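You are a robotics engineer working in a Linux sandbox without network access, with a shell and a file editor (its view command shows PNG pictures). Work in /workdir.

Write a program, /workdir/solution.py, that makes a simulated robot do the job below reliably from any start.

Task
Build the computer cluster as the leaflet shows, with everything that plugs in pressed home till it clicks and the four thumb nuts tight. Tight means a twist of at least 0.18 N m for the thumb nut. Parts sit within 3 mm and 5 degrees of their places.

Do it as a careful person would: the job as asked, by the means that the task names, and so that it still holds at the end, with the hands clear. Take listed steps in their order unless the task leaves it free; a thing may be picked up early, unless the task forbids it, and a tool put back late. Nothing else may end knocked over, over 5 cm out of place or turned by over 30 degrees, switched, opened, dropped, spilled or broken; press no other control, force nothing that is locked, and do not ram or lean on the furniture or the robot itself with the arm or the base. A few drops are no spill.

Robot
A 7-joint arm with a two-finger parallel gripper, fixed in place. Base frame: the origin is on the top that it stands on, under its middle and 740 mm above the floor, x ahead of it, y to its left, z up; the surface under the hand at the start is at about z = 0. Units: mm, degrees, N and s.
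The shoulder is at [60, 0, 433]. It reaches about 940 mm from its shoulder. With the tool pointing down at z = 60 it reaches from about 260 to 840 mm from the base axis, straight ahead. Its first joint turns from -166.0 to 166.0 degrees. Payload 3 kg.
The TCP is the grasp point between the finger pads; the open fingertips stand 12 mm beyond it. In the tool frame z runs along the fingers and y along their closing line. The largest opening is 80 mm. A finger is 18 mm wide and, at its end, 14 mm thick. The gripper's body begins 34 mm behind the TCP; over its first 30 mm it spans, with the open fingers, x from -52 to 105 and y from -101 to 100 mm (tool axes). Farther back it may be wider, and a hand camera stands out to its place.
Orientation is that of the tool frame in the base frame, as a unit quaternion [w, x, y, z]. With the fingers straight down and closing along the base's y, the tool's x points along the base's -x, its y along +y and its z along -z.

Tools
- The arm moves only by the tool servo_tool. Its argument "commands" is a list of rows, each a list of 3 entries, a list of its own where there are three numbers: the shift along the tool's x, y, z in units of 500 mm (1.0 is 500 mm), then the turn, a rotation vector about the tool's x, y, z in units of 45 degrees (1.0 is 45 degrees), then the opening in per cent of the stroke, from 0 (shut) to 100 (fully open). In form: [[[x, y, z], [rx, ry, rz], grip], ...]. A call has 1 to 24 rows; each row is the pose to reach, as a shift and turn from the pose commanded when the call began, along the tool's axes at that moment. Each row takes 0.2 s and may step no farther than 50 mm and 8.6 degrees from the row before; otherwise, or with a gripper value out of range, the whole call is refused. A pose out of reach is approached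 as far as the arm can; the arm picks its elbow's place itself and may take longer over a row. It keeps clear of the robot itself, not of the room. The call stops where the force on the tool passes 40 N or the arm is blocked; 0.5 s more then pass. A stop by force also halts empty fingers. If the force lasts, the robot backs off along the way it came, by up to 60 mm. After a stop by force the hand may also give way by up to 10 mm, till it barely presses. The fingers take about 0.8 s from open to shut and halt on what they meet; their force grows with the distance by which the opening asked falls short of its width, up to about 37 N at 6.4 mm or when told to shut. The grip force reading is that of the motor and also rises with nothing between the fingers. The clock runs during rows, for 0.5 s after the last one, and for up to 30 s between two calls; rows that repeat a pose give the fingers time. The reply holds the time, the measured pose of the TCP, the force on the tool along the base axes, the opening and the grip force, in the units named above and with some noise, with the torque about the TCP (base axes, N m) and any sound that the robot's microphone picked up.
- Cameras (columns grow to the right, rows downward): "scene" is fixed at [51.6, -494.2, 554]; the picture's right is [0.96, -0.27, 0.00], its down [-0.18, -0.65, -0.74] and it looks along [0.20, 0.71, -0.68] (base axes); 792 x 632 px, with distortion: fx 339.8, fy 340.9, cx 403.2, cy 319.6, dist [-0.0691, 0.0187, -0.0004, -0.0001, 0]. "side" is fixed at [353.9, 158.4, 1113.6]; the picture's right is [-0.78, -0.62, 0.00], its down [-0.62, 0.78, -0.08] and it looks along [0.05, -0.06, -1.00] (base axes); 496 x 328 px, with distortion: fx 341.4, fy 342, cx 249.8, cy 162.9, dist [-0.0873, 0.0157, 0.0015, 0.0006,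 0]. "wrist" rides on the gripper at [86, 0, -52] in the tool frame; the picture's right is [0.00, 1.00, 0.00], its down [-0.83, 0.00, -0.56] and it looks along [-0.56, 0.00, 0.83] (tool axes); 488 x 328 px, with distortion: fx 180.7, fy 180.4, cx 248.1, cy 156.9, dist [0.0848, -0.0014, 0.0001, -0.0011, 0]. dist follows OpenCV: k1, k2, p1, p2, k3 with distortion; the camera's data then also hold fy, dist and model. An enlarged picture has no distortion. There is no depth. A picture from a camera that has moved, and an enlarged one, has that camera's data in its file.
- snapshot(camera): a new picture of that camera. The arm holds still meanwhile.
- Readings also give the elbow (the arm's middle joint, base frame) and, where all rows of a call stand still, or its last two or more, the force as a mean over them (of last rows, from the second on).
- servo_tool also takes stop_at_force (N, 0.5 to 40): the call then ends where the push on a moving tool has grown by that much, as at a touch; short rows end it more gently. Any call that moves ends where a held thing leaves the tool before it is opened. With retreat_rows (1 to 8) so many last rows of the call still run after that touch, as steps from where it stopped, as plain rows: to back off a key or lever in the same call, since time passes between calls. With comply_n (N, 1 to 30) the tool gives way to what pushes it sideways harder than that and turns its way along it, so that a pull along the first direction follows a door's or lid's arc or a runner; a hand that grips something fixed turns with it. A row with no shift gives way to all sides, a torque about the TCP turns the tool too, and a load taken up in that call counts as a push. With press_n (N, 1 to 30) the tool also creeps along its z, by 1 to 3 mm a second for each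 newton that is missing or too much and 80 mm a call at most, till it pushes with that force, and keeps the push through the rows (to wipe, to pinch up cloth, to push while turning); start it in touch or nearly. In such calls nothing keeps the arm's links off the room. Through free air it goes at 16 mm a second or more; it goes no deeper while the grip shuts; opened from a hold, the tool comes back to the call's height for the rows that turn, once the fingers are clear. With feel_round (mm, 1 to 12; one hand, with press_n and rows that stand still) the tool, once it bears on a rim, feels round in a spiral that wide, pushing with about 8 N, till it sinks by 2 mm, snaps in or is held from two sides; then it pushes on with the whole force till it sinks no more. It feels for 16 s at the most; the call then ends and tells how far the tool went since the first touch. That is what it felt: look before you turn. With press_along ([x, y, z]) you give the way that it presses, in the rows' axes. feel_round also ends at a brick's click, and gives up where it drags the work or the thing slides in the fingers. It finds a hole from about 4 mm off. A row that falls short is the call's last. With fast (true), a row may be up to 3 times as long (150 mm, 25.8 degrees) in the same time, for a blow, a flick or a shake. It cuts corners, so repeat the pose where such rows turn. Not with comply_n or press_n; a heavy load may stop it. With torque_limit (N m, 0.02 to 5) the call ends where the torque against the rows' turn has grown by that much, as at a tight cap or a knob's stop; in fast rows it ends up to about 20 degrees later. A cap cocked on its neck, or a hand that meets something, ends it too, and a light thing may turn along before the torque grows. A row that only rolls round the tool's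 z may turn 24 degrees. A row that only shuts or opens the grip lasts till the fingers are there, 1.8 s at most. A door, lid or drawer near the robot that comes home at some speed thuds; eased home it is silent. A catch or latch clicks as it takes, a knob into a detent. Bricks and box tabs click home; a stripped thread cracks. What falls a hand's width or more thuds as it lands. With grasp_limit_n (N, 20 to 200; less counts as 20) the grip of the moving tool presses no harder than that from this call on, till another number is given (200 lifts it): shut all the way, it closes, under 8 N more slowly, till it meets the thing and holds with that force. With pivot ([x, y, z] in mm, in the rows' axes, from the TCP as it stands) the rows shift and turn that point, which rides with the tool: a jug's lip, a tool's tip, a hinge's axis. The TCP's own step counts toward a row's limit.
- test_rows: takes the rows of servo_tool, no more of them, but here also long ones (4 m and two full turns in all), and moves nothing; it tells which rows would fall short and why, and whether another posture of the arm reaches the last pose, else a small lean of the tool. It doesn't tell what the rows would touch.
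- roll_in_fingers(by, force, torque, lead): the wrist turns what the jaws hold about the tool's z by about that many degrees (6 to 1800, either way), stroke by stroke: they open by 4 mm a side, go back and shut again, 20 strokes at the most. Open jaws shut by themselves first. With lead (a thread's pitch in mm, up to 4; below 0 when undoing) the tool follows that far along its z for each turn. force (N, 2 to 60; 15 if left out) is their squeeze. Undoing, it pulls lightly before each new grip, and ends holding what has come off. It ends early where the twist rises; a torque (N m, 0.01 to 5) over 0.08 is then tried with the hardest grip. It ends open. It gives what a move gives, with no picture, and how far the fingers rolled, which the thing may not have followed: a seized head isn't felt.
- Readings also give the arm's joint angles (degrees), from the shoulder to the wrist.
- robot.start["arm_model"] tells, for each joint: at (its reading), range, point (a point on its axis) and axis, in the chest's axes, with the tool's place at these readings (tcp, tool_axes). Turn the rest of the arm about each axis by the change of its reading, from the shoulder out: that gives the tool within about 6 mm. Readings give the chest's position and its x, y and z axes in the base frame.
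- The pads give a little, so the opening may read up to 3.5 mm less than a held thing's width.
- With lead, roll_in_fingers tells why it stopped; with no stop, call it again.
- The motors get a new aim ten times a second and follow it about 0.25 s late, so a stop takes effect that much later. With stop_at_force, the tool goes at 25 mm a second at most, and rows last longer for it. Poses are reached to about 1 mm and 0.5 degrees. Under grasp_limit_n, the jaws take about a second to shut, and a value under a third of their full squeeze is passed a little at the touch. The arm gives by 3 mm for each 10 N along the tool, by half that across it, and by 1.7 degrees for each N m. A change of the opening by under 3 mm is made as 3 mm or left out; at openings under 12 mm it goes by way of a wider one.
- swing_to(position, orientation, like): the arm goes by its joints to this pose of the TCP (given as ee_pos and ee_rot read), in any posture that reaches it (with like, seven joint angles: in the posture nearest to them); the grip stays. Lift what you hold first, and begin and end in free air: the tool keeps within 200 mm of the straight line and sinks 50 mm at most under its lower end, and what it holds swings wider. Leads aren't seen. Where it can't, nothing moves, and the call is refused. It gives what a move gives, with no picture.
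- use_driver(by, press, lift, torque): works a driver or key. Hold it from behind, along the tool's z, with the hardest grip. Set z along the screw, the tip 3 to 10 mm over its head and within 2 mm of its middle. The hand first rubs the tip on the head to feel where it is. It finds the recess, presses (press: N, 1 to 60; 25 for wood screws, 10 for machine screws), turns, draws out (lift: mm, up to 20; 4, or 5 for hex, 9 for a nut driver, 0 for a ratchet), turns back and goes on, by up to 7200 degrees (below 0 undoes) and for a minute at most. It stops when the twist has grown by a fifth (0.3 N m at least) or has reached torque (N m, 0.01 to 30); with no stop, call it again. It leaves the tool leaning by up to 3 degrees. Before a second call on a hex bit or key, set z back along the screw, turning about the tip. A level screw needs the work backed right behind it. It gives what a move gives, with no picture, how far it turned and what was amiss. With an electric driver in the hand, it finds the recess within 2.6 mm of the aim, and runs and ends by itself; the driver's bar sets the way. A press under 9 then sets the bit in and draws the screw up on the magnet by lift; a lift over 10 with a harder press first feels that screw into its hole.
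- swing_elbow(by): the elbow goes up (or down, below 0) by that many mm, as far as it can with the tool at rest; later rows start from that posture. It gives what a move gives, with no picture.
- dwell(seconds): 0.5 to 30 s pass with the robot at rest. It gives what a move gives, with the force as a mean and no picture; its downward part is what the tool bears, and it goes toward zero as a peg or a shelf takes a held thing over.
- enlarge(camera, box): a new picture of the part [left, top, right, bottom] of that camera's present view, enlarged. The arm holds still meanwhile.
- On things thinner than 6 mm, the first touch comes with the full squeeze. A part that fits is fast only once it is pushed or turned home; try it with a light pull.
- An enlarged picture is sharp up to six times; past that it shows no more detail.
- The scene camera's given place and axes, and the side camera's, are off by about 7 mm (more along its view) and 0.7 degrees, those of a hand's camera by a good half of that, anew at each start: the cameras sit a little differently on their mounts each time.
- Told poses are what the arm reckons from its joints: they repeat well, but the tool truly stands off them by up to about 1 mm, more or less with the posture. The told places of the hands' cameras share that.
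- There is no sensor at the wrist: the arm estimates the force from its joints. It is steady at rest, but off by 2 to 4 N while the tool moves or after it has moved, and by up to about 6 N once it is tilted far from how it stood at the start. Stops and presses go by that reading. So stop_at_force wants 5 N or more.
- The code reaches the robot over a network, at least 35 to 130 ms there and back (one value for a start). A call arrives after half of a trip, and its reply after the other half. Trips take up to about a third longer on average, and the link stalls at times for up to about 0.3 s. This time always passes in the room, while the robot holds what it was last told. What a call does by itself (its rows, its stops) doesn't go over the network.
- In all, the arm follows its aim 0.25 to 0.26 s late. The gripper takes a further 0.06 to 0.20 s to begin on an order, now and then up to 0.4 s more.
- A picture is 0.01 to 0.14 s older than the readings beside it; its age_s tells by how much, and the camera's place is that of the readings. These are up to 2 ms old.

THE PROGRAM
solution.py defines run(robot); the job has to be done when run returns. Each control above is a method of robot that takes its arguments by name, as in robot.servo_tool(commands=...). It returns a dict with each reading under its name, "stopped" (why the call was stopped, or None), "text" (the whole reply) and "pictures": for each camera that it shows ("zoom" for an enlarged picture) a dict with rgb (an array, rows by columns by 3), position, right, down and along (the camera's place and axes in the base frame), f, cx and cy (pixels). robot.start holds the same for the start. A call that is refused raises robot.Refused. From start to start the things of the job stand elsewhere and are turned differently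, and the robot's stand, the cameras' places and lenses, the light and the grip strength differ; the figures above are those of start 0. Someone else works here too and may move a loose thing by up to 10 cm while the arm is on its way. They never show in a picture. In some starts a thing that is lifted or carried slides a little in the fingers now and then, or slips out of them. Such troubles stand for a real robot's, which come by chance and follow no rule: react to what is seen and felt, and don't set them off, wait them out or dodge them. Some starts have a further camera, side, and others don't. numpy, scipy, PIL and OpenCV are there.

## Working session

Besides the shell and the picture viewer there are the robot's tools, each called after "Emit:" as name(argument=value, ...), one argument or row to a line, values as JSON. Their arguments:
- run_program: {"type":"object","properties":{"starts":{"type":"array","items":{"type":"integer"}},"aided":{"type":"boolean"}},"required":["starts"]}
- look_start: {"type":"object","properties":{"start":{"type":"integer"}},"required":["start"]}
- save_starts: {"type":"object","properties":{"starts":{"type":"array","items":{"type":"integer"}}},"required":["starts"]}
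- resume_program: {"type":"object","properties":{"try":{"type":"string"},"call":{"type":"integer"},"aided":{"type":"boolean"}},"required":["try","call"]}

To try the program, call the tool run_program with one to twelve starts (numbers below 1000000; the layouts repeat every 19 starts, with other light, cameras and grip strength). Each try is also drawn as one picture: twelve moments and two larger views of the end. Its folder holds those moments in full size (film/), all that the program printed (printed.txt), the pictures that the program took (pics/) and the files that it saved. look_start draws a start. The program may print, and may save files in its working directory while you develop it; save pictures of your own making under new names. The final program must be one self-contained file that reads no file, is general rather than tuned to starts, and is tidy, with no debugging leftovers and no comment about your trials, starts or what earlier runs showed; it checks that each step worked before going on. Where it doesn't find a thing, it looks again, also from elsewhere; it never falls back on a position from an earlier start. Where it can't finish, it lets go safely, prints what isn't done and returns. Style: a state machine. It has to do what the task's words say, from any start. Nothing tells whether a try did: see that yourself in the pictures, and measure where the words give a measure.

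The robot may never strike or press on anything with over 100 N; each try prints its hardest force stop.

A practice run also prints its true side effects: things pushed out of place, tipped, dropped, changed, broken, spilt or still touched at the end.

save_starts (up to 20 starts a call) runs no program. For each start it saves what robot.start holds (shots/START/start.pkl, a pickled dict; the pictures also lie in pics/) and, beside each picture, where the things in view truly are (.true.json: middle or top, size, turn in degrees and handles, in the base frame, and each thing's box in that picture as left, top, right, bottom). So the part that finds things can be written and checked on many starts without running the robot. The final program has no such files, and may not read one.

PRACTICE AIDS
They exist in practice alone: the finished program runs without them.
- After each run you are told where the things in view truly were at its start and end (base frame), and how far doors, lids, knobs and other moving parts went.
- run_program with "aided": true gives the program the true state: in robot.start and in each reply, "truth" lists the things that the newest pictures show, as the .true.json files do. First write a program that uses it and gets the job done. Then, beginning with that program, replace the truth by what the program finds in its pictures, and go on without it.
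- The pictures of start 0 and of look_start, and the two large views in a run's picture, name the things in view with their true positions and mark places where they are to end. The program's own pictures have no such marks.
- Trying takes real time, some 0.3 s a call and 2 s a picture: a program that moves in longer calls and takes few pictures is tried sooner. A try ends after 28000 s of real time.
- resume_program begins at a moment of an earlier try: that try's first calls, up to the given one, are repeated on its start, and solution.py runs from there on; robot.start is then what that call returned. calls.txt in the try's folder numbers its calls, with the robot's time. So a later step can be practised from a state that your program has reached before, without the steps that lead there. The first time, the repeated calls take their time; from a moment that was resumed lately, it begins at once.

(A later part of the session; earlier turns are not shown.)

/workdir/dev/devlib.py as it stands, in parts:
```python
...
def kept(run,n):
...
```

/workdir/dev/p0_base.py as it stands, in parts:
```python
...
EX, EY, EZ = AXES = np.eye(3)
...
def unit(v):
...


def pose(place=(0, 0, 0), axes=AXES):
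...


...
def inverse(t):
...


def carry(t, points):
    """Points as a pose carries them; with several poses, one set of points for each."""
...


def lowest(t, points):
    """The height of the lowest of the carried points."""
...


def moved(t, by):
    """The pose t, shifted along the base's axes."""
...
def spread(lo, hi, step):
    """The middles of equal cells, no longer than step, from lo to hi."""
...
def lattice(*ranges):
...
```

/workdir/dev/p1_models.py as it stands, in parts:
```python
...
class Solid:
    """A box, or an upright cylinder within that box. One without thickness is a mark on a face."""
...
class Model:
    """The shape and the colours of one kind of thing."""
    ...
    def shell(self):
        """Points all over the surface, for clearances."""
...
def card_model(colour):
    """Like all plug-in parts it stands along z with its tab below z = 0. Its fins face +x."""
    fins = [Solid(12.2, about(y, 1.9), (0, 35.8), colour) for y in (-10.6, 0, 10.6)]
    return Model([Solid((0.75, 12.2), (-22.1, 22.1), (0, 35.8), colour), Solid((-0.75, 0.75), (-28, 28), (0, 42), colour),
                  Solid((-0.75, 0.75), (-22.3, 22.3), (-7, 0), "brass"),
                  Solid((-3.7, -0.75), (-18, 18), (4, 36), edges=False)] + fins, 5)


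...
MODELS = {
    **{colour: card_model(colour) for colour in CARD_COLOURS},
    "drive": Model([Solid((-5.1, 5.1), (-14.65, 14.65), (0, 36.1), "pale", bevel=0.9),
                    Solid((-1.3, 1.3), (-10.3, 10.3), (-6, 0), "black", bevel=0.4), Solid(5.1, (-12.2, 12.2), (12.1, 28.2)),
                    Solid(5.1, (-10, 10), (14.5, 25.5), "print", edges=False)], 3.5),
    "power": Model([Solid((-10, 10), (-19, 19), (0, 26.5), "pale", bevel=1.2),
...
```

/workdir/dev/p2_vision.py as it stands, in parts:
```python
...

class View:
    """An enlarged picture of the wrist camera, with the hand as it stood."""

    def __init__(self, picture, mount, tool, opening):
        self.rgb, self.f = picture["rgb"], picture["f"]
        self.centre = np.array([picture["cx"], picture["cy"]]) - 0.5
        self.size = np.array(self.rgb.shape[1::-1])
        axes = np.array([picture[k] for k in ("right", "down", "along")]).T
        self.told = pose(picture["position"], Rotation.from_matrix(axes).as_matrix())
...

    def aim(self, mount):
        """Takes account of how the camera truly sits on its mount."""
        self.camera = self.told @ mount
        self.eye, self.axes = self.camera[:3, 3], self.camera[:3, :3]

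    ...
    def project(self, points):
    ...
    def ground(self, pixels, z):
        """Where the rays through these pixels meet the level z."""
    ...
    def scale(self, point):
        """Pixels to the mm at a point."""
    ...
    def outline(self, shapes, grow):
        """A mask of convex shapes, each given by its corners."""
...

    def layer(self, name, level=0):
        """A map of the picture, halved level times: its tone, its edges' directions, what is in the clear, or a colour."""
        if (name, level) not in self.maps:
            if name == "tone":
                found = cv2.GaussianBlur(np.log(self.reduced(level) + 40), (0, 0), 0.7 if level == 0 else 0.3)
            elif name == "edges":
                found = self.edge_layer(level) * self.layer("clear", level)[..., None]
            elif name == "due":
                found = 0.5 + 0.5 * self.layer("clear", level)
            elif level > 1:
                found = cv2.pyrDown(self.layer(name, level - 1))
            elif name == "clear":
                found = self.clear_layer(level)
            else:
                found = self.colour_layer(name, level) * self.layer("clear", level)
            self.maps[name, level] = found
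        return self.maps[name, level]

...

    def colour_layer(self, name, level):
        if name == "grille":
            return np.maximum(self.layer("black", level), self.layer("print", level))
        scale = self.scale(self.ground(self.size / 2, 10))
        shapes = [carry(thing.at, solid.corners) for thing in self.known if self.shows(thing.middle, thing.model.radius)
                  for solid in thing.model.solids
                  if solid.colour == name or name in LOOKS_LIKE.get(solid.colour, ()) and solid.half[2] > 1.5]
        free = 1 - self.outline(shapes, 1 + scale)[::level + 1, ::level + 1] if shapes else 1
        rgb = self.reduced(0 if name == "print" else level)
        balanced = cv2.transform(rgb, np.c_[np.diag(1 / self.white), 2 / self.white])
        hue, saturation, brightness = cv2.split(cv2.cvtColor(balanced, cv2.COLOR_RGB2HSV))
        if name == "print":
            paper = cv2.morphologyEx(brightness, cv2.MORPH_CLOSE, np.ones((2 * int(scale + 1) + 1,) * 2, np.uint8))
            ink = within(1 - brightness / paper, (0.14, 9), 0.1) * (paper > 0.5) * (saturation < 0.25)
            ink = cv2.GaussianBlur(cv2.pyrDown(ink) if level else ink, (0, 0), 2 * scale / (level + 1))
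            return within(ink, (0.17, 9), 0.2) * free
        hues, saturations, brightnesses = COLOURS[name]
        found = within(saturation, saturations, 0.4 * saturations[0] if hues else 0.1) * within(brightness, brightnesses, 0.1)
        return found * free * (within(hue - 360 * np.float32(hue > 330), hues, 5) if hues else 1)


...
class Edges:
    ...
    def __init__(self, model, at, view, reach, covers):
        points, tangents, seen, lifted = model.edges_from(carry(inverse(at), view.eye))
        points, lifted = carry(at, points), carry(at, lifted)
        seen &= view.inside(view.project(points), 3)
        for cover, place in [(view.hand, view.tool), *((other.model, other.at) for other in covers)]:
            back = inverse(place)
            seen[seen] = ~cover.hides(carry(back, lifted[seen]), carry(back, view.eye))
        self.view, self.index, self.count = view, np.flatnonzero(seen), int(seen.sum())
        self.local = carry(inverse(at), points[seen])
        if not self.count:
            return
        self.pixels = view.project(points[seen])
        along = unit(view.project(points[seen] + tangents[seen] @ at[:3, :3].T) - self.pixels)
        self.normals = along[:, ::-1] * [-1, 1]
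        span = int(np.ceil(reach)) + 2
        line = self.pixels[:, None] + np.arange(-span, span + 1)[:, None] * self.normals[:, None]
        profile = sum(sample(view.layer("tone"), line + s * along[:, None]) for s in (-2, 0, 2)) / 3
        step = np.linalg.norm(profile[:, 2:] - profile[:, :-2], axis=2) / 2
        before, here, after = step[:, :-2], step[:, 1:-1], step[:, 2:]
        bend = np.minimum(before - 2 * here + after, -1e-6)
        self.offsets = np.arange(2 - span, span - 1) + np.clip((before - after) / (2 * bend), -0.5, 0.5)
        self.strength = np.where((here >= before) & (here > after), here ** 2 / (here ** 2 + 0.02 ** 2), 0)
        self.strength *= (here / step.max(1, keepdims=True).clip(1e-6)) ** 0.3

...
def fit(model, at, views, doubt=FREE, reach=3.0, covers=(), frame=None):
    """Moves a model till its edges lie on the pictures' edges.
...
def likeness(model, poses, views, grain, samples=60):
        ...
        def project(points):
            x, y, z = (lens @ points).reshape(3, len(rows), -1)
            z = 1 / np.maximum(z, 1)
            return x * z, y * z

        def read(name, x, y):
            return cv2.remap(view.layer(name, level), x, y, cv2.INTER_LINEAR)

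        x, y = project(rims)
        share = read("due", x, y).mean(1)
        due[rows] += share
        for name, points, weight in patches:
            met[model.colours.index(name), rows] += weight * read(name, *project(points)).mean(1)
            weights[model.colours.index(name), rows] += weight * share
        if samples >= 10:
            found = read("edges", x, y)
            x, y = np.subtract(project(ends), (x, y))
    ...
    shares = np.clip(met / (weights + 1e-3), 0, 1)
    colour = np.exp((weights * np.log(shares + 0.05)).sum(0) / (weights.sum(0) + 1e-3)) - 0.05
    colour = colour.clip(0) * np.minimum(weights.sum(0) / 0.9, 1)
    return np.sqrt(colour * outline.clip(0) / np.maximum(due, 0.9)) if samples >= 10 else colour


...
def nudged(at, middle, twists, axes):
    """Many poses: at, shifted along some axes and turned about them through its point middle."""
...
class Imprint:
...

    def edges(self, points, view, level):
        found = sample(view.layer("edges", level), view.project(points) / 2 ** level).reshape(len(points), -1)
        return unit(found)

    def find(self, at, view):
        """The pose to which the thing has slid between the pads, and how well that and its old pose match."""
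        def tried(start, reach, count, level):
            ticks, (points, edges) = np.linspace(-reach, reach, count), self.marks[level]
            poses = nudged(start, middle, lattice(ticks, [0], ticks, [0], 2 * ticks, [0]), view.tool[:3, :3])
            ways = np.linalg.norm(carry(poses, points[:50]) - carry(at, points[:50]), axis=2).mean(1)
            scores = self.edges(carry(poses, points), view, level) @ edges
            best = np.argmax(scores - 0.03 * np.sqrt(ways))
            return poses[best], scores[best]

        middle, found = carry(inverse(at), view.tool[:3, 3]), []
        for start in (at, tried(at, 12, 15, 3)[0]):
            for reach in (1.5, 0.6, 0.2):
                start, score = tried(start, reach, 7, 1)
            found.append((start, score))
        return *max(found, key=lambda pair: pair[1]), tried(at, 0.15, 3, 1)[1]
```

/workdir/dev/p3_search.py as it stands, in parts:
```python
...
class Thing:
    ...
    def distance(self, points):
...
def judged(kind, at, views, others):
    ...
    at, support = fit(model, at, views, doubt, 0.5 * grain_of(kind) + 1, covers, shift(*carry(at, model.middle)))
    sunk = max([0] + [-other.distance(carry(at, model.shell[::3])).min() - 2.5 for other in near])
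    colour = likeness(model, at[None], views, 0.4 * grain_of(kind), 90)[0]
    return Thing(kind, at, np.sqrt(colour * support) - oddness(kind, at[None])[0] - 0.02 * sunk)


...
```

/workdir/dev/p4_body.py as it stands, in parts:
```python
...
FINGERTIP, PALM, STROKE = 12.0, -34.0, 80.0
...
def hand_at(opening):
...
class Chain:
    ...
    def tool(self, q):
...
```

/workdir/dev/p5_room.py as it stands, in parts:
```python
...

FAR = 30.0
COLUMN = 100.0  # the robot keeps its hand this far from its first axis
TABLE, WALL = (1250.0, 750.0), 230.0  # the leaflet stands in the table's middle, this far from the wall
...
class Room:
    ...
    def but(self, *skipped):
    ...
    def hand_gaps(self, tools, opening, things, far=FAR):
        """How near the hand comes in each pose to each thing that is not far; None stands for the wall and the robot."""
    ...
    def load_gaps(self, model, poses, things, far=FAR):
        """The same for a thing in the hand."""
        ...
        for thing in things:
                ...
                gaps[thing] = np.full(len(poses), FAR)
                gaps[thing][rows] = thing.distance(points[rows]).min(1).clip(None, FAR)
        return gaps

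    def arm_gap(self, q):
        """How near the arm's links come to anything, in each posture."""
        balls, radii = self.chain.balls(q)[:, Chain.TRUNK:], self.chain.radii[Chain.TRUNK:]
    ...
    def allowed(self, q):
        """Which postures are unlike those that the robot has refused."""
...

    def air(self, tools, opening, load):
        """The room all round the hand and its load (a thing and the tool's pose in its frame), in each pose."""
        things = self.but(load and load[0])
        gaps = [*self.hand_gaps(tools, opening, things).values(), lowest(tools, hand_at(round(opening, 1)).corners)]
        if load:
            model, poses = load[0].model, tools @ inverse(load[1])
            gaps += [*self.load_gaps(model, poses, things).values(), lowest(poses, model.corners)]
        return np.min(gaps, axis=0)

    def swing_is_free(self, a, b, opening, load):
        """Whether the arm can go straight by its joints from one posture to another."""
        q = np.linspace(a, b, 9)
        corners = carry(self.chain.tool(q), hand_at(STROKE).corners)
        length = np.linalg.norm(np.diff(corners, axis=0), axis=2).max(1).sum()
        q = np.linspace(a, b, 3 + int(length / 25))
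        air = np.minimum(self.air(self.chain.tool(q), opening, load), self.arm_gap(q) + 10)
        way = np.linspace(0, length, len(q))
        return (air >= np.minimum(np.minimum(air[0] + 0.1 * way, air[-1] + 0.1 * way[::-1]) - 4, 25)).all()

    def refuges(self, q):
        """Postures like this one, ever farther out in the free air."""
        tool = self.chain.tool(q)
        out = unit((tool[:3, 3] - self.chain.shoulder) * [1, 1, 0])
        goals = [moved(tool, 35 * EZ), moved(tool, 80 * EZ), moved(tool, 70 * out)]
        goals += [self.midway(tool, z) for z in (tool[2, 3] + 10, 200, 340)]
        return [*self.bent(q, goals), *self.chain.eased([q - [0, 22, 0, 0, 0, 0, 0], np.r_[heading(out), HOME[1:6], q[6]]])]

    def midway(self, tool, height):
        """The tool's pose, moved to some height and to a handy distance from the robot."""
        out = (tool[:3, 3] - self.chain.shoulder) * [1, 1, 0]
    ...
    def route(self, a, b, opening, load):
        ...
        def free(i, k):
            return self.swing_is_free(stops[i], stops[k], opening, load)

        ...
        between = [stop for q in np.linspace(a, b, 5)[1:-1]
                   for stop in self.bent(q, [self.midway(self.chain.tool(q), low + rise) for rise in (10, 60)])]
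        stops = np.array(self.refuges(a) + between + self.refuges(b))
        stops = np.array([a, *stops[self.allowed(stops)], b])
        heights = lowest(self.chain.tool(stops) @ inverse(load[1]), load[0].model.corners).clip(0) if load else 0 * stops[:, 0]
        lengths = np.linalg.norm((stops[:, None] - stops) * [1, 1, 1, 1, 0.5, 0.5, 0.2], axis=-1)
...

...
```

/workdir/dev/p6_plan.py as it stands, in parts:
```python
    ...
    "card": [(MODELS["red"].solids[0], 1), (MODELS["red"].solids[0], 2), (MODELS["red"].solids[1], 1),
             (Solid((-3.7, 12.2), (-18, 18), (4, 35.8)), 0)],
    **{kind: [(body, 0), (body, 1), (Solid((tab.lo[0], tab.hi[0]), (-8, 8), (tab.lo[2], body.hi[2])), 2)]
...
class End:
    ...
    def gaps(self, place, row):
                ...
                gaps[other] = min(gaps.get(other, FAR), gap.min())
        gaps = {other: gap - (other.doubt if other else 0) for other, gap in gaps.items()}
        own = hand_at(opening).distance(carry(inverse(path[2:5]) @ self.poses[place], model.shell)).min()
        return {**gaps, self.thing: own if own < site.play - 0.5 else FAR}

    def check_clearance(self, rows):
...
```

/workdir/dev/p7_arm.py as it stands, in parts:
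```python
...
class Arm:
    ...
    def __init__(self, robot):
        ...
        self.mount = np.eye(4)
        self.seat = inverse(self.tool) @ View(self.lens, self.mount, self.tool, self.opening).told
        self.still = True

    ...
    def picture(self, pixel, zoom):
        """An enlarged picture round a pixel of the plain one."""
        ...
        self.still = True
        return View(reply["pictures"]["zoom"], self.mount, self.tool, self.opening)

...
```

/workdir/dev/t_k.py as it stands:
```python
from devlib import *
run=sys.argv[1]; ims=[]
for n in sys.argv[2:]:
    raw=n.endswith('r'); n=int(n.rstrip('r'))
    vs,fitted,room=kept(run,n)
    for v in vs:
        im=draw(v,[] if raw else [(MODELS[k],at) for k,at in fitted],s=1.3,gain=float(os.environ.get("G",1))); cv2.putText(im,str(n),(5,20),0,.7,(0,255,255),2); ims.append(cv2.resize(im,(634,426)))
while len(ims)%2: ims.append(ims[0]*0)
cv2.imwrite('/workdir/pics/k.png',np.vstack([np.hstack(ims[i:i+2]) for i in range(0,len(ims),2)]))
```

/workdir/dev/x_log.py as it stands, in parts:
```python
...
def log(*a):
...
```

View /workdir/pics/k.png

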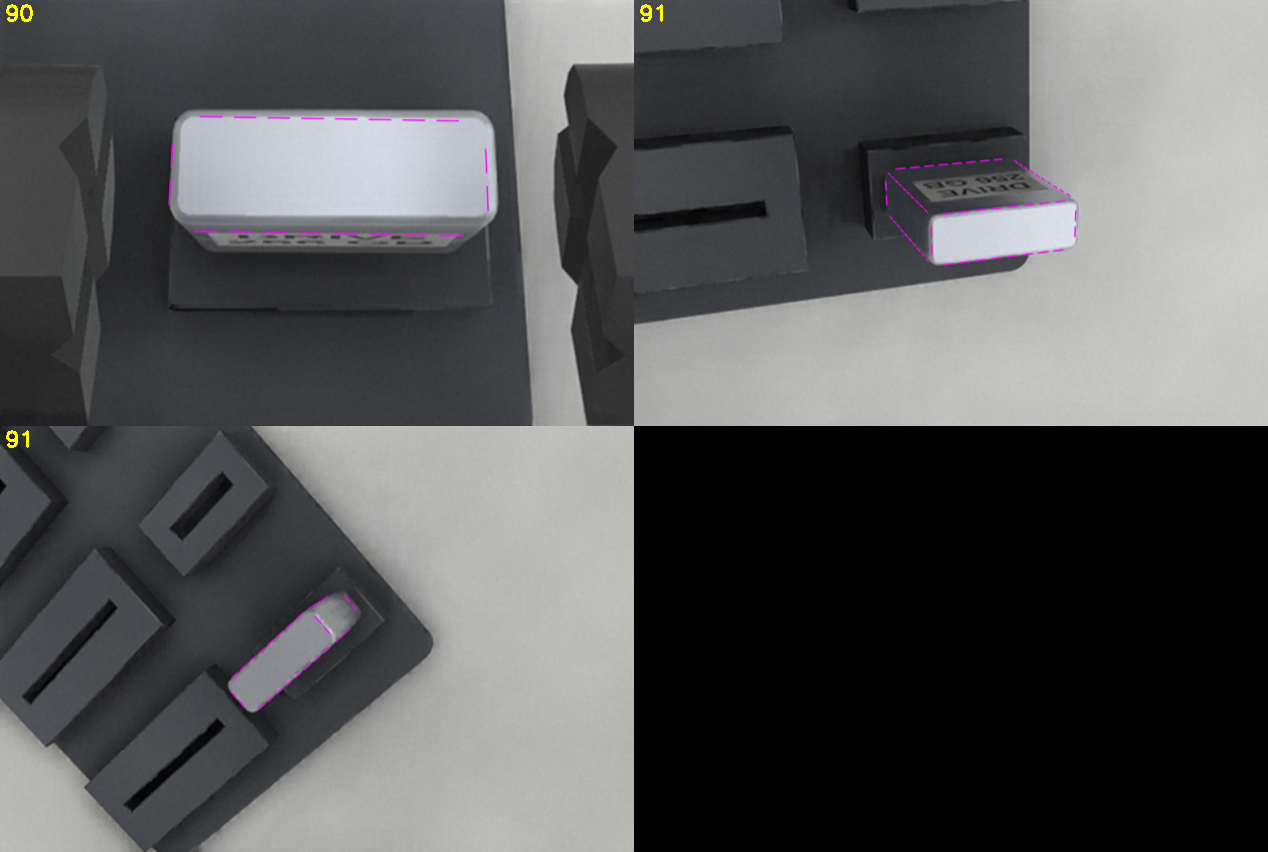

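```bash
cd /workdir/dev; python3 t_k.py 021_start9 99 100 101 105; cat t_tune.py | head -30
```

```text
from t_show import *
def instances(kinds):
    out=[]
    for s in (1,4,9,10,11,12,14,15):
        d=run_dir(s); T=truth(s)
        for f in sorted(glob.glob(d+'/close??_more.pkl')):
            if pickle.load(open(f,'rb'))['kind'] in kinds:
                t,V=fitted(s,int(f[-11:-9]))
                c=min([x for x in T if x['kind']==t.kind],key=lambda x:np.linalg.norm(t.middle-x['centre']),default=None)
                if t.score>.55 and (c is None or np.linalg.norm(t.middle-c['centre'])<4): out.append((t.at,V,c))
    return out
def score(model,I,show=False):
    sups=[];leans=[];feet=[]
    for at,V,c in I:
        a,sup=fit(model,at,V,FREE,1.2); sups.append(sup)
        if c and c['tilt']==90 and c['foot_top_z'][0]==0 and abs(c['foot_top_z'][1]-(model.hi[0]-model.lo[0]))<1.1: leans.append(np.degrees(a[2,1:3])); feet.append(carry(a,model.middle)[2]-(model.hi[0]-model.lo[0])/2)
    if show: print('support',np.mean(sups).round(3),'lean mean/std',np.mean(leans,0),np.std(leans,0),'height',np.mean(feet).round(2),np.std(feet).round(2),len(leans),len(I))
    return np.mean(sups)
def tune(make,p,I,fixed=()):
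    best=score(make(**p),I,True)
    for step in (.3,.15):
        for k in p:
            if k in fixed: continue
            for sg in (1,-1):
                moved_=False
                while True:
                    q={**p,k:round(p[k]+sg*step,2)}; s=score(make(**q),I)
                    if s>best+.0005: best,p,moved_=s,q,True
                    else: break
                if moved_: break
```

View /workdir/pics/k.png

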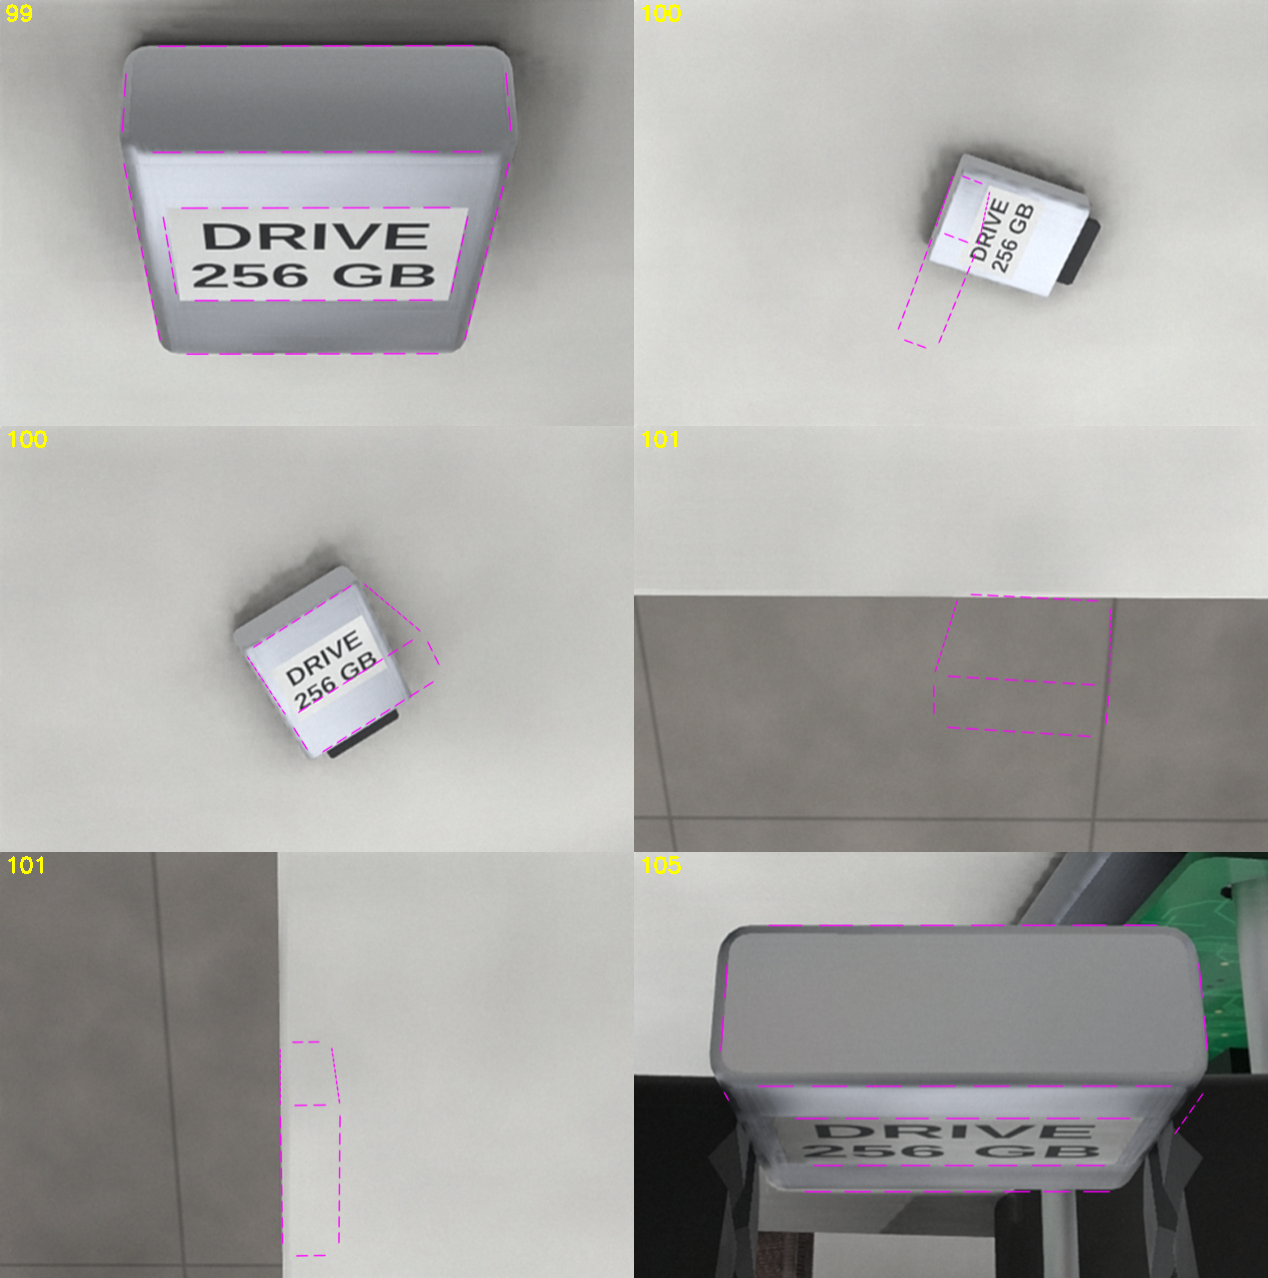

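```bash
cd /workdir/dev; cat > t_tune2.py <<'P'
from devlib import *
def gather(kind,most=40):
    I=[]
    for run in ('021_start9','021_start12','021_start11','021_start14'):
        n0=len(I)
        for f in sorted(glob.glob(f'/workdir/runs/{run}/k/*_{kind}.pkl')):
            vs,fitted,room=kept(run,int(os.path.basename(f)[:4])); at=fitted[0][1]
            if abs(at[2,2])>.7 and 'load' not in f: continue
            a,s=fit(MODELS[kind],at,vs,(2,2,2,3,3,3),1.5)
            if s>.57: I.append((a,vs,os.path.basename(f)[5:9]))
            if len(I)-n0>=most/3: break
    return I
def score(m,I): return np.mean([fit(m,a,vs,(.7,.7,.7,2,2,2),1.0)[1] for a,vs,_ in I])
def tune(make,p,I):
    best=score(make(**p),I); print(len(I),best)
    for step in (.3,.15):
        for k in p:
            for sg in (1,-1):
                m=False
                while True:
                    q={**p,k:round(p[k]+sg*step,2)}; s=score(make(**q),I)
                    if s>best+.0005: best,p,m=s,q,True
                    else: break
                if m: break
        print(best,p,flush=True)
def drive(x,y,h,b,ly,l0,l1,tx,ty,tz,c):
    return Model([Solid((-x,x),(-y,y),(0,h),"pale",bevel=b,corner=c),Solid((-tx,tx),(-ty,ty),(-tz,0),"black",bevel=.4),Solid(x,(-ly,ly),(l0,l1))],3.5)
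tune(drive,dict(y=14.65,x=5.1,h=36.1,b=.9,ly=12.2,l0=12.1,l1=28.2,tx=1.3,ty=10.3,tz=6,c=1.),gather('drive'))
P
time python3 t_tune2.py; grep -h "load \(power\|fuse\|nut\|spacer\|deck\)" /workdir/runs/02*/log.txt | awk '{print $3, $NF}' | sort | uniq -c | head -20
```

```text
55 0.7103966039869415
0.7287091741062915 {'y': 14.95, 'x': 5.1, 'h': 36.1, 'b': 0.9, 'ly': 12.2, 'l0': 12.1, 'l1': 28.2, 'tx': 1.0, 'ty': 10.3, 'tz': 6, 'c': 1.0}
0.7512048014378868 {'y': 14.8, 'x': 5.1, 'h': 36.1, 'b': 0.75, 'ly': 12.05, 'l0': 12.1, 'l1': 28.2, 'tx': 1.0, 'ty': 10.15, 'tz': 6, 'c': 0.85}
      2 deck 13.8
      2 deck 13.9
      2 fuse 17.7
      2 fuse 17.8
      2 fuse 17.9
      4 fuse SLID
      2 nut 23.5
      2 nut 23.6
     12 nut 23.8
      4 nut 23.9
      6 nut 24.0
      8 nut 24.2
      2 nut 24.3
      2 nut 24.6
      1 nut SLID
      2 power 37.0
      6 power 37.1
      3 power 37.2
      2 power 37.4
      1 power SLID
real	0m29.436s
user	0m29.021s
sys	0m0.302s
```

```bash
cd /workdir/runs; for s in 9 12; do grep "^== " 021_start$s/log.txt | awk '{ if ($4>=n) {print; n+=300} }' | head -5; done; grep "^== " 020_start4/log.txt | tail -1; free -m | head -2; nproc
```

```text
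== rise call 0 t 0 wall 0 cpu 1 103MB
== insert call 302 t 337 wall 553 cpu 96 429MB
== insert call 605 t 682 wall 977 cpu 120 429MB
== choose call 906 t 981 wall 1479 cpu 182 429MB
== choose call 1208 t 1300 wall 1882 cpu 223 429MB
== rise call 0 t 0 wall 0 cpu 1 103MB
== choose call 300 t 355 wall 551 cpu 76 393MB
== insert call 603 t 709 wall 1028 cpu 90 393MB
== bring call 904 t 1044 wall 1524 cpu 143 420MB
== bring call 1212 t 1438 wall 2043 cpu 195 420MB
               total        used        free      shared  buff/cache   available
Mem:            3984         352        3326          13         577        3632
2
```

```bash
cd /workdir/dev; cat t_search.py | head -50; cat t_sim.py | head -70; head -30 /workdir/runs/021_start9/log.txt | grep "==" 
```

```text
from devlib import *
import time,json
def truth(s):
    seen={}
    for f in sorted(glob.glob(f'/workdir/shots/{s%19}/pics/*.true.json')):
        for t in json.load(open(f))['things']: seen[(t['name'],tuple(t['centre']))]=t
    return list(seen.values())
def table_white(views):
    px=np.vstack([v.rgb[::8,::8].reshape(-1,3) for v in views]).astype(float); b=px.sum(1); lo,hi=np.percentile(b,[55,85])
    return np.median(px[(b>=lo)&(b<=hi)],0)
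if __name__=='__main__':
  for s in map(int,sys.argv[1:]):
    views=load_views(f'/workdir/runs/007_start{s}/wide.pkl')[:24]; white=table_white(views)
    known=[]
    for kind in ('board','leaflet'):
        for v in views: v.expect(white,known)
        t0=time.time(); g=grain_of(kind); places=lattice(np.arange(0,1000,1.3*g),np.arange(-700,700,1.3*g),[0.]); places=places[np.linalg.norm(places,axis=1)<1000]
        found=sightings(kind,RESTS.get(kind,[UPRIGHT]),places,views,4); t1=time.time(); out=[]
        for at in found:
            at=polish(MODELS[kind],at,views,(g,g,.01,.01,.01,5),g*.7); sc=likeness(MODELS[kind],at[None],views,g*.4)[0]
            out.append((sc,at))
        out.sort(key=lambda o:-o[0]); known.append(Thing(kind,out[0][1]))
        print(s,kind,f'{t1-t0:.1f}s {time.time()-t1:.1f}s',' | '.join(f'{sc:.2f} {carry(at,MODELS[kind].middle)[:2].round()} {heading(at[:,0]):.0f}' for sc,at in out))
    sheet([draw(v,[(t.model,t.at) for t in known],1) for v in views],cols=4,out=f'/tmp/s{s}.png')
from devlib import *
class Sim(Builder):
    def __init__(self, room):
        self.room, self.chain, self.q, self.absent, self.lost = room, room.chain, HOME, [], []
        self.steps, self.calibrated, self.troubles, self.surveys, self.searches = [], True, 0, 9, 9
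    def missing(self): return Counter()
def simulate(room,name,verbose):
    b=Sim(room); n=0; T0=time.process_time()
    for t in room.things: t.score=max(t.score,.7); t.doubt=1.5 if t.kind=="leaflet" else t.doubt
    while n<70:
        t0=time.process_time(); state=b.choose()
        if state is None: break
        if state.__name__=='inspect': b.thing.doubt=0; continue
        if state.__name__=='push':
            t=next((t for t in room.of(*dict(b.open_sites()[0])) if t.loose and t.moves<6),None); r=t and plan_push(room,t,b.q)
            if r:
                d=(r[0][-1]-r[0][2])[:3,3]; print(name,'PUSH',t.kind,t.middle.round(),d.round(),r[0][0][:3,2].round(2),f'{time.process_time()-t0:.0f}s'); t.at=moved(t.at,d); t.moves+=1; continue
            left=b.open_sites()[0]; print(name,'STUCK',[k for k,_ in left],[t.middle.round() for t in room.of(*dict(left)) if t.loose]); b.steps=[[x for x in s if x not in left] for s in b.steps]; continue
        t,m=b.thing,b.move; a,c=m.stops; t.at=a.at; t1=time.process_time()
        if os.environ.get('WHY')==t.kind and t.site and c.site.use=='table': why(room,t,b.goals); return
        r1=room.route(b.q,a.q,m.width+7,None); r2=room.route(a.q,c.q,m.width,(t,m.grip)); b.q=c.q; n+=1
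        hs=r2 and lowest(room.chain.tool(np.array(r2))@inverse(m.grip),t.model.corners).round().astype(int).tolist()
        line=f"{name} {t.kind} {describe(m._replace(cost=m.cost-c.site.cost))} {r1 and len(r1)} {hs} {t1-t0:.0f}+{time.process_time()-t1:.0f}s"
        if verbose or r1 is None or r2 is None or m.cost-c.site.cost>{'fuse':7,'drive':5}.get(t.kind,4) or (c.site.use=='table' and t.moves) or max(hs+[0])>500: print(line,flush=True)
        t.at=c.at@shift(z=-DROP*(c.site.use=='holder')); t.site=c.site if c.site.use!='table' else None; t.moves+=c.site.use=='table'
    print(name,'moves',n,'staged',sum(t.moves for t in room.things),f'{time.process_time()-T0:.0f}s')
def room_of(s):
    f=f'/tmp/room{s}.pkl'; room=Room(chain_for(s))
    things=pickle.load(open(f,'rb')) if os.path.exists(f) else pickle.load(open(run_dir(s)+'/fine_more.pkl','rb'))['things']
    room.things=[Thing(k,a) for k,a in things]; return room
if __name__=='__main__':
    for s in map(int,sys.argv[2:]): simulate(room_of(s),s,sys.argv[1]=='v')
== rise call 0 t 0 wall 0 cpu 1 103MB
== choose call 1 t 1 wall 1 cpu 1 104MB
== find_leaflet call 1 t 1 wall 1 cpu 1 104MB
== choose call 17 t 12 wall 20 cpu 3 143MB
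== take_stock call 17 t 12 wall 20 cpu 3 172MB
== choose call 120 t 83 wall 297 cpu 76 429MB
== inspect call 120 t 83 wall 297 cpu 76 429MB
== choose call 129 t 123 wall 322 cpu 77 429MB
== inspect call 129 t 123 wall 322 cpu 77 429MB
== choose call 139 t 136 wall 335 cpu 79 429MB
== inspect call 139 t 136 wall 335 cpu 79 429MB
```

```bash
cd /workdir/dev; mkdir -p old/v21; cp p*.py x_log.py old/v21/; python3 - <<'P'
def sub(f,*pairs):
    s=open(f).read()
    for a,b in zip(pairs[::2],pairs[1::2]):
        assert s.count(a)==1,(f,a,s.count(a)); s=s.replace(a,b)
    open(f,'w').write(s)
open('ed.py','w').write('''def sub(f,*pairs):
    s=open(f).read()
    for a,b in zip(pairs[::2],pairs[1::2]):
        assert s.count(a)==1,(f,a,s.count(a)); s=s.replace(a,b)
    open(f,'w').write(s)
def between(f,a,b,new):
    s=open(f).read(); i=s.index(a); j=s.index(b,i) if b else len(s); open(f,'w').write(s[:i]+new+s[j:])
''')
from ed import *
sub('p1_models.py','Solid((-3.7, -0.75), (-18, 18), (4, 36), edges=False)','Solid((-3.7, -0.75), (-20, 20), (4, 23), edges=False)',
 '(-14.65, 14.65), (0, 36.1), "pale", bevel=0.9)','(-14.8, 14.8), (0, 36.1), "pale", bevel=0.8)',
 'Solid((-1.3, 1.3), (-10.3, 10.3), (-6, 0), "black", bevel=0.4), Solid(5.1, (-12.2, 12.2), (12.1, 28.2))','Solid((-1.1, 1.1), (-10.2, 10.2), (-6, 0), "black", bevel=0.4), Solid(5.1, (-12.05, 12.05), (12.1, 28.2))')
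between('p2_vision.py','class View:','    def aim(','''def camera_of(picture):
    axes = np.array([picture[k] for k in ("right", "down", "along")]).T
    return pose(picture["position"], Rotation.from_matrix(axes).as_matrix())


class View:
    """An enlarged picture of the wrist camera, with the hand as it stood; seat is the camera's told pose on the tool."""

    def __init__(self, picture, tool, opening, seat, mount):
        self.rgb, self.f = picture["rgb"], picture["f"]
        self.centre = np.array([picture["cx"], picture["cy"]]) - 0.5
        self.size = np.array(self.rgb.shape[1::-1])
        self.tool, self.told, self.opening, self.hand = tool, tool @ seat, opening, hand_at(round(opening, 1))
        self.aim(mount)
        self.white, self.known, self.hidden, self.maps = None, [], None, {}

''')
between('p2_vision.py','    def layer(self','    def colour_layer','''    def packed(self, name, level):
        """A map of the picture in bytes, halved level times: its edges' directions, what is in the clear, or a colour."""
        if (name, level) not in self.maps:
            if name == "edges":
                found = self.edge_layer(level) * self.layer("clear", level)[..., None]
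            elif level > 1:
                found = cv2.pyrDown(self.layer(name, level - 1))
            elif name == "clear":
                found = self.clear_layer(level)
            else:
                found = self.colour_layer(name, level) * self.layer("clear", level)
            self.maps[name, level] = np.uint8(127.0 * found + 128.5)
        return self.maps[name, level]

    def layer(self, name, level):
        return (self.packed(name, level) - np.float32(128)) / 127

    def read(self, name, level, x, y):
        """A map's values at some of its pixels; nought outside the picture."""
        return (cv2.remap(self.packed(name, level), x, y, cv2.INTER_LINEAR, borderValue=(128, 128)) - np.float32(128)) / 127

    def reduced(self, level):
        rgb = self.rgb
        for _ in range(level):
            rgb = cv2.pyrDown(rgb)
        return np.float32(rgb)

    @lru_cache(maxsize=8)
    def tone(self, level):
        return cv2.GaussianBlur(np.log(self.reduced(level) + 40), (0, 0), 0.7 if level == 0 else 0.3)

    def clear_layer(self, level):
        clear = 1 - self.outline([carry(self.tool, finger.corners) for finger in self.hand.fingers], 2 + self.scale(self.tool[:3, 3]))
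        if self.hidden:
            rows, columns = (spread(0, end, 10) for end in self.size[::-1])
            hidden = self.hidden(self.ground(lattice(rows, columns)[:, ::-1], 10), self.eye).reshape(len(rows), -1)
            clear = clear * (1 - cv2.resize(np.float32(cv2.dilate(np.uint8(hidden), None)), tuple(self.size)))
        return clear[::level + 1, ::level + 1]

    def edge_layer(self, level):
        x, y = (cv2.Sobel(self.tone(level), -1, *order, scale=1 / 8) for order in ((1, 0), (0, 1)))
        even, odd = (cv2.transform(product, np.ones((1, 3))) for product in (x * x - y * y, 2 * x * y))
        strength = cv2.magnitude(even, odd) + (0.025 * 1.3 ** level) ** 2
        return cv2.GaussianBlur(cv2.merge([even / strength, odd / strength]), (0, 0), 0.8)

''')
sub('p2_vision.py','view.layer("tone")','view.tone(0)','''        def read(name, x, y):
            return cv2.remap(view.layer(name, level), x, y, cv2.INTER_LINEAR)

        x, y = project(rims)
        share = read("due", x, y).mean(1)
''','''        x, y = project(rims)
        right, bottom = (view.size - 1) / 2 ** level
        share = (view.read("clear", level, x, y) + ((x >= 0) & (y >= 0) & (x <= right) & (y <= bottom))).mean(1) / 2
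''','read(name, *project(points))','view.read(name, level, *project(points))','read("edges", x, y)','view.read("edges", level, x, y)',
'''    colour = colour.clip(0) * np.minimum(weights.sum(0) / 0.9, 1)
''','''    like_table = weights[np.equal(model.colours, "pale")].sum(0) / (weights.sum(0) + 1e-3)
    colour = colour.clip(0) * np.minimum(weights.sum(0) / 0.9, 1) * (1 - 0.7 * like_table ** 4)
''')
between('p2_vision.py','    def edges(self, points, view, level)',None,'''    def edges(self, points, view, level):
        x, y = np.float32(view.project(points) / 2 ** level).transpose(2, 0, 1).copy()
        return unit(view.read("edges", level, x, y).reshape(len(points), -1))

    def find(self, at, view):
        """The pose to which the thing has slid between the pads, if it has, and how well that matches."""
        def tried(start, reach, count, level):
            ticks, (points, edges) = np.linspace(-reach, reach, count), self.marks[level]
            poses = nudged(start, pivot, lattice(ticks, [0], ticks, [0], 2 * ticks, [0]), view.tool[:3, :3])
            ways = np.linalg.norm(carry(poses, points[:50]) - carry(at, points[:50]), axis=2).mean(1)
            scores = np.concatenate([self.edges(carry(some, points), view, level) @ edges for some in np.array_split(poses, count)])
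            best = np.argmax(scores - 0.03 * np.sqrt(ways))
            return poses[best], scores[best]

        pivot = carry(inverse(at), view.tool[:3, 3])
        found = [(at, tried(at, 0.15, 3, 1)[1] + 0.02)]
        for start in (at, tried(at, 14, 17, 3)[0]):
            for reach in (1.5, 0.6, 0.2):
                start, score = tried(start, reach, 7, 1)
            found.append((start, score))
        return max(found, key=lambda pair: pair[1])


''')
sub('p3_search.py','''    sunk = max([0] + [-other.distance(carry(at, model.shell[::3])).min() - 2.5 for other in near])
''','''    gap = min([lowest(at, model.shell)] + [other.distance(carry(at, model.shell[::3])).min() for other in near])
    sunk, afloat = max(-gap - 2.5, 0), np.clip(gap - 3, 0, 15) * (kind != "leaflet")
''','- 0.02 * sunk)','- 0.02 * sunk - 0.006 * afloat)')
sub('p7_arm.py','View(self.lens, self.mount, self.tool, self.opening).told','camera_of(self.lens)',
 'View(reply["pictures"]["zoom"], self.mount, self.tool, self.opening)','View(reply["pictures"]["zoom"], self.tool, self.opening, self.seat, self.mount)')
# room
sub('p5_room.py','FAR = 30.0\n','FAR, AIR = 30.0, 22.0  # gaps that don\'t matter, and those that swings keep\n',
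'''                gaps[thing][rows] = thing.distance(points[rows]).min(1).clip(None, FAR)
''','''                gaps[thing][rows] = thing.distance(points[rows]).min(1).clip(None, FAR)
                if model.radius > 100:
                    studs = carry(inverse(poses[rows]) @ thing.at, thing.model.shell[::3])
                    gaps[thing][rows] = np.minimum(gaps[thing][rows], model.distance(studs).min(1))
''')
between('p5_room.py','    def air(self','    def refuges','''    def air(self, tools, opening, load):
        """The room all round the hand and its load (a thing and the tool's pose in its frame), in each pose."""
        things = self.but(load and load[0])
        gaps = self.hand_gaps(tools, opening, things)
        gaps = [gaps.pop(None) + 17, *gaps.values(), lowest(tools, hand_at(round(opening, 1)).corners)]
        if load:
            model, poses = load[0].model, tools @ inverse(load[1])
            gaps += [*self.load_gaps(model, poses, things).values(), lowest(poses, model.corners)]
        return np.min(gaps, axis=0)

    def headroom(self, tool, opening, load):
        """How far the tool has to rise to be in free air."""
        rises = np.arange(0, 150, 15)
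        air = self.air(np.array([moved(tool, rise * EZ) for rise in rises]), opening, load)
        return rises[np.argmax(air > min(air.max() - 4, AIR))]

    def air_at(self, q, opening, load):
        return np.minimum(self.air(self.chain.tool(q), opening, load), self.arm_gap(q) + 12)

    def swing_is_free(self, a, b, least, opening, load):
        """Whether the arm can go straight by its joints from one posture to another; least is the air due at both ends."""
        corners = hand_at(STROKE).corners
        corners = np.vstack([corners, carry(inverse(load[1]), load[0].model.corners)]) if load else corners
        length = np.linalg.norm(np.diff(carry(self.chain.tool(np.linspace(a, b, 9)), corners), axis=0), axis=2).max(1).sum()
        way = np.linspace(0, length, 3 + int(length / 20))
        due = np.minimum(np.minimum(least[0] + 0.1 * way, least[1] + 0.1 * way[::-1]), AIR)
        return (self.air_at(np.linspace(a, b, len(way)), opening, load) >= due).all()

''')
sub('p5_room.py','self.swing_is_free(stops[i], stops[k], opening, load)','self.swing_is_free(stops[i], stops[k], least[[i, k]], opening, load)',
'for rise in (10, 60)])]','for rise in (10, 60, 130)])]',
'''        stops = np.array([a, *stops[self.allowed(stops)], b])
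''','''        stops = np.array([a, *stops[self.allowed(stops) & (self.air_at(stops, opening, load) > AIR)], b])
        least = self.air_at(stops, opening, load) - 4
''')
# plan
sub('p6_plan.py','Solid((-3.7, 12.2), (-18, 18), (4, 35.8)), 0)','Solid((-0.75, 12.2), (-22, 22), (20, 35.8)), 0)',
'''        gaps = {other: gap - (other.doubt if other else 0) for other, gap in gaps.items()}
''','''        gaps = {other: gap - (other.doubt if other else 0) for other, gap in gaps.items()}
        if self.thing in self.room.held:
            return gaps
''')
P
grep -n "fixed" p6_plan.py | head -20
```

```text
111:    def __init__(self, room, thing, sites, grips, near, fixed):
112:        self.room, self.thing, self.grips, self.near, self.fixed = room, thing, grips, near, fixed
168:            movable = [other for other in gaps if other not in (None, self.thing, *self.fixed) and other.loose]
200:def plan(room, thing, ends, near, limit, fixed, grips=None):
203:    Loose things may be in its way, but not the fixed ones. Grips like those that have failed cost more.
209:        grips = grips.only(np.isfinite(End(room, thing, sites, grips, near, fixed).plain.min(0)))
212:    ends = [End(room, thing, sites, grips, near, fixed) for sites in ends]
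266:def next_move(room, thing, goals, near, fixed=(), grips=None):
275:        best = plan(room, thing, start + [sites], near, best.cost if best else 24, fixed, grips) or best
278:        best = plan(room, thing, start + [spots], near, best.cost if best else 34, fixed, grips) or best
```

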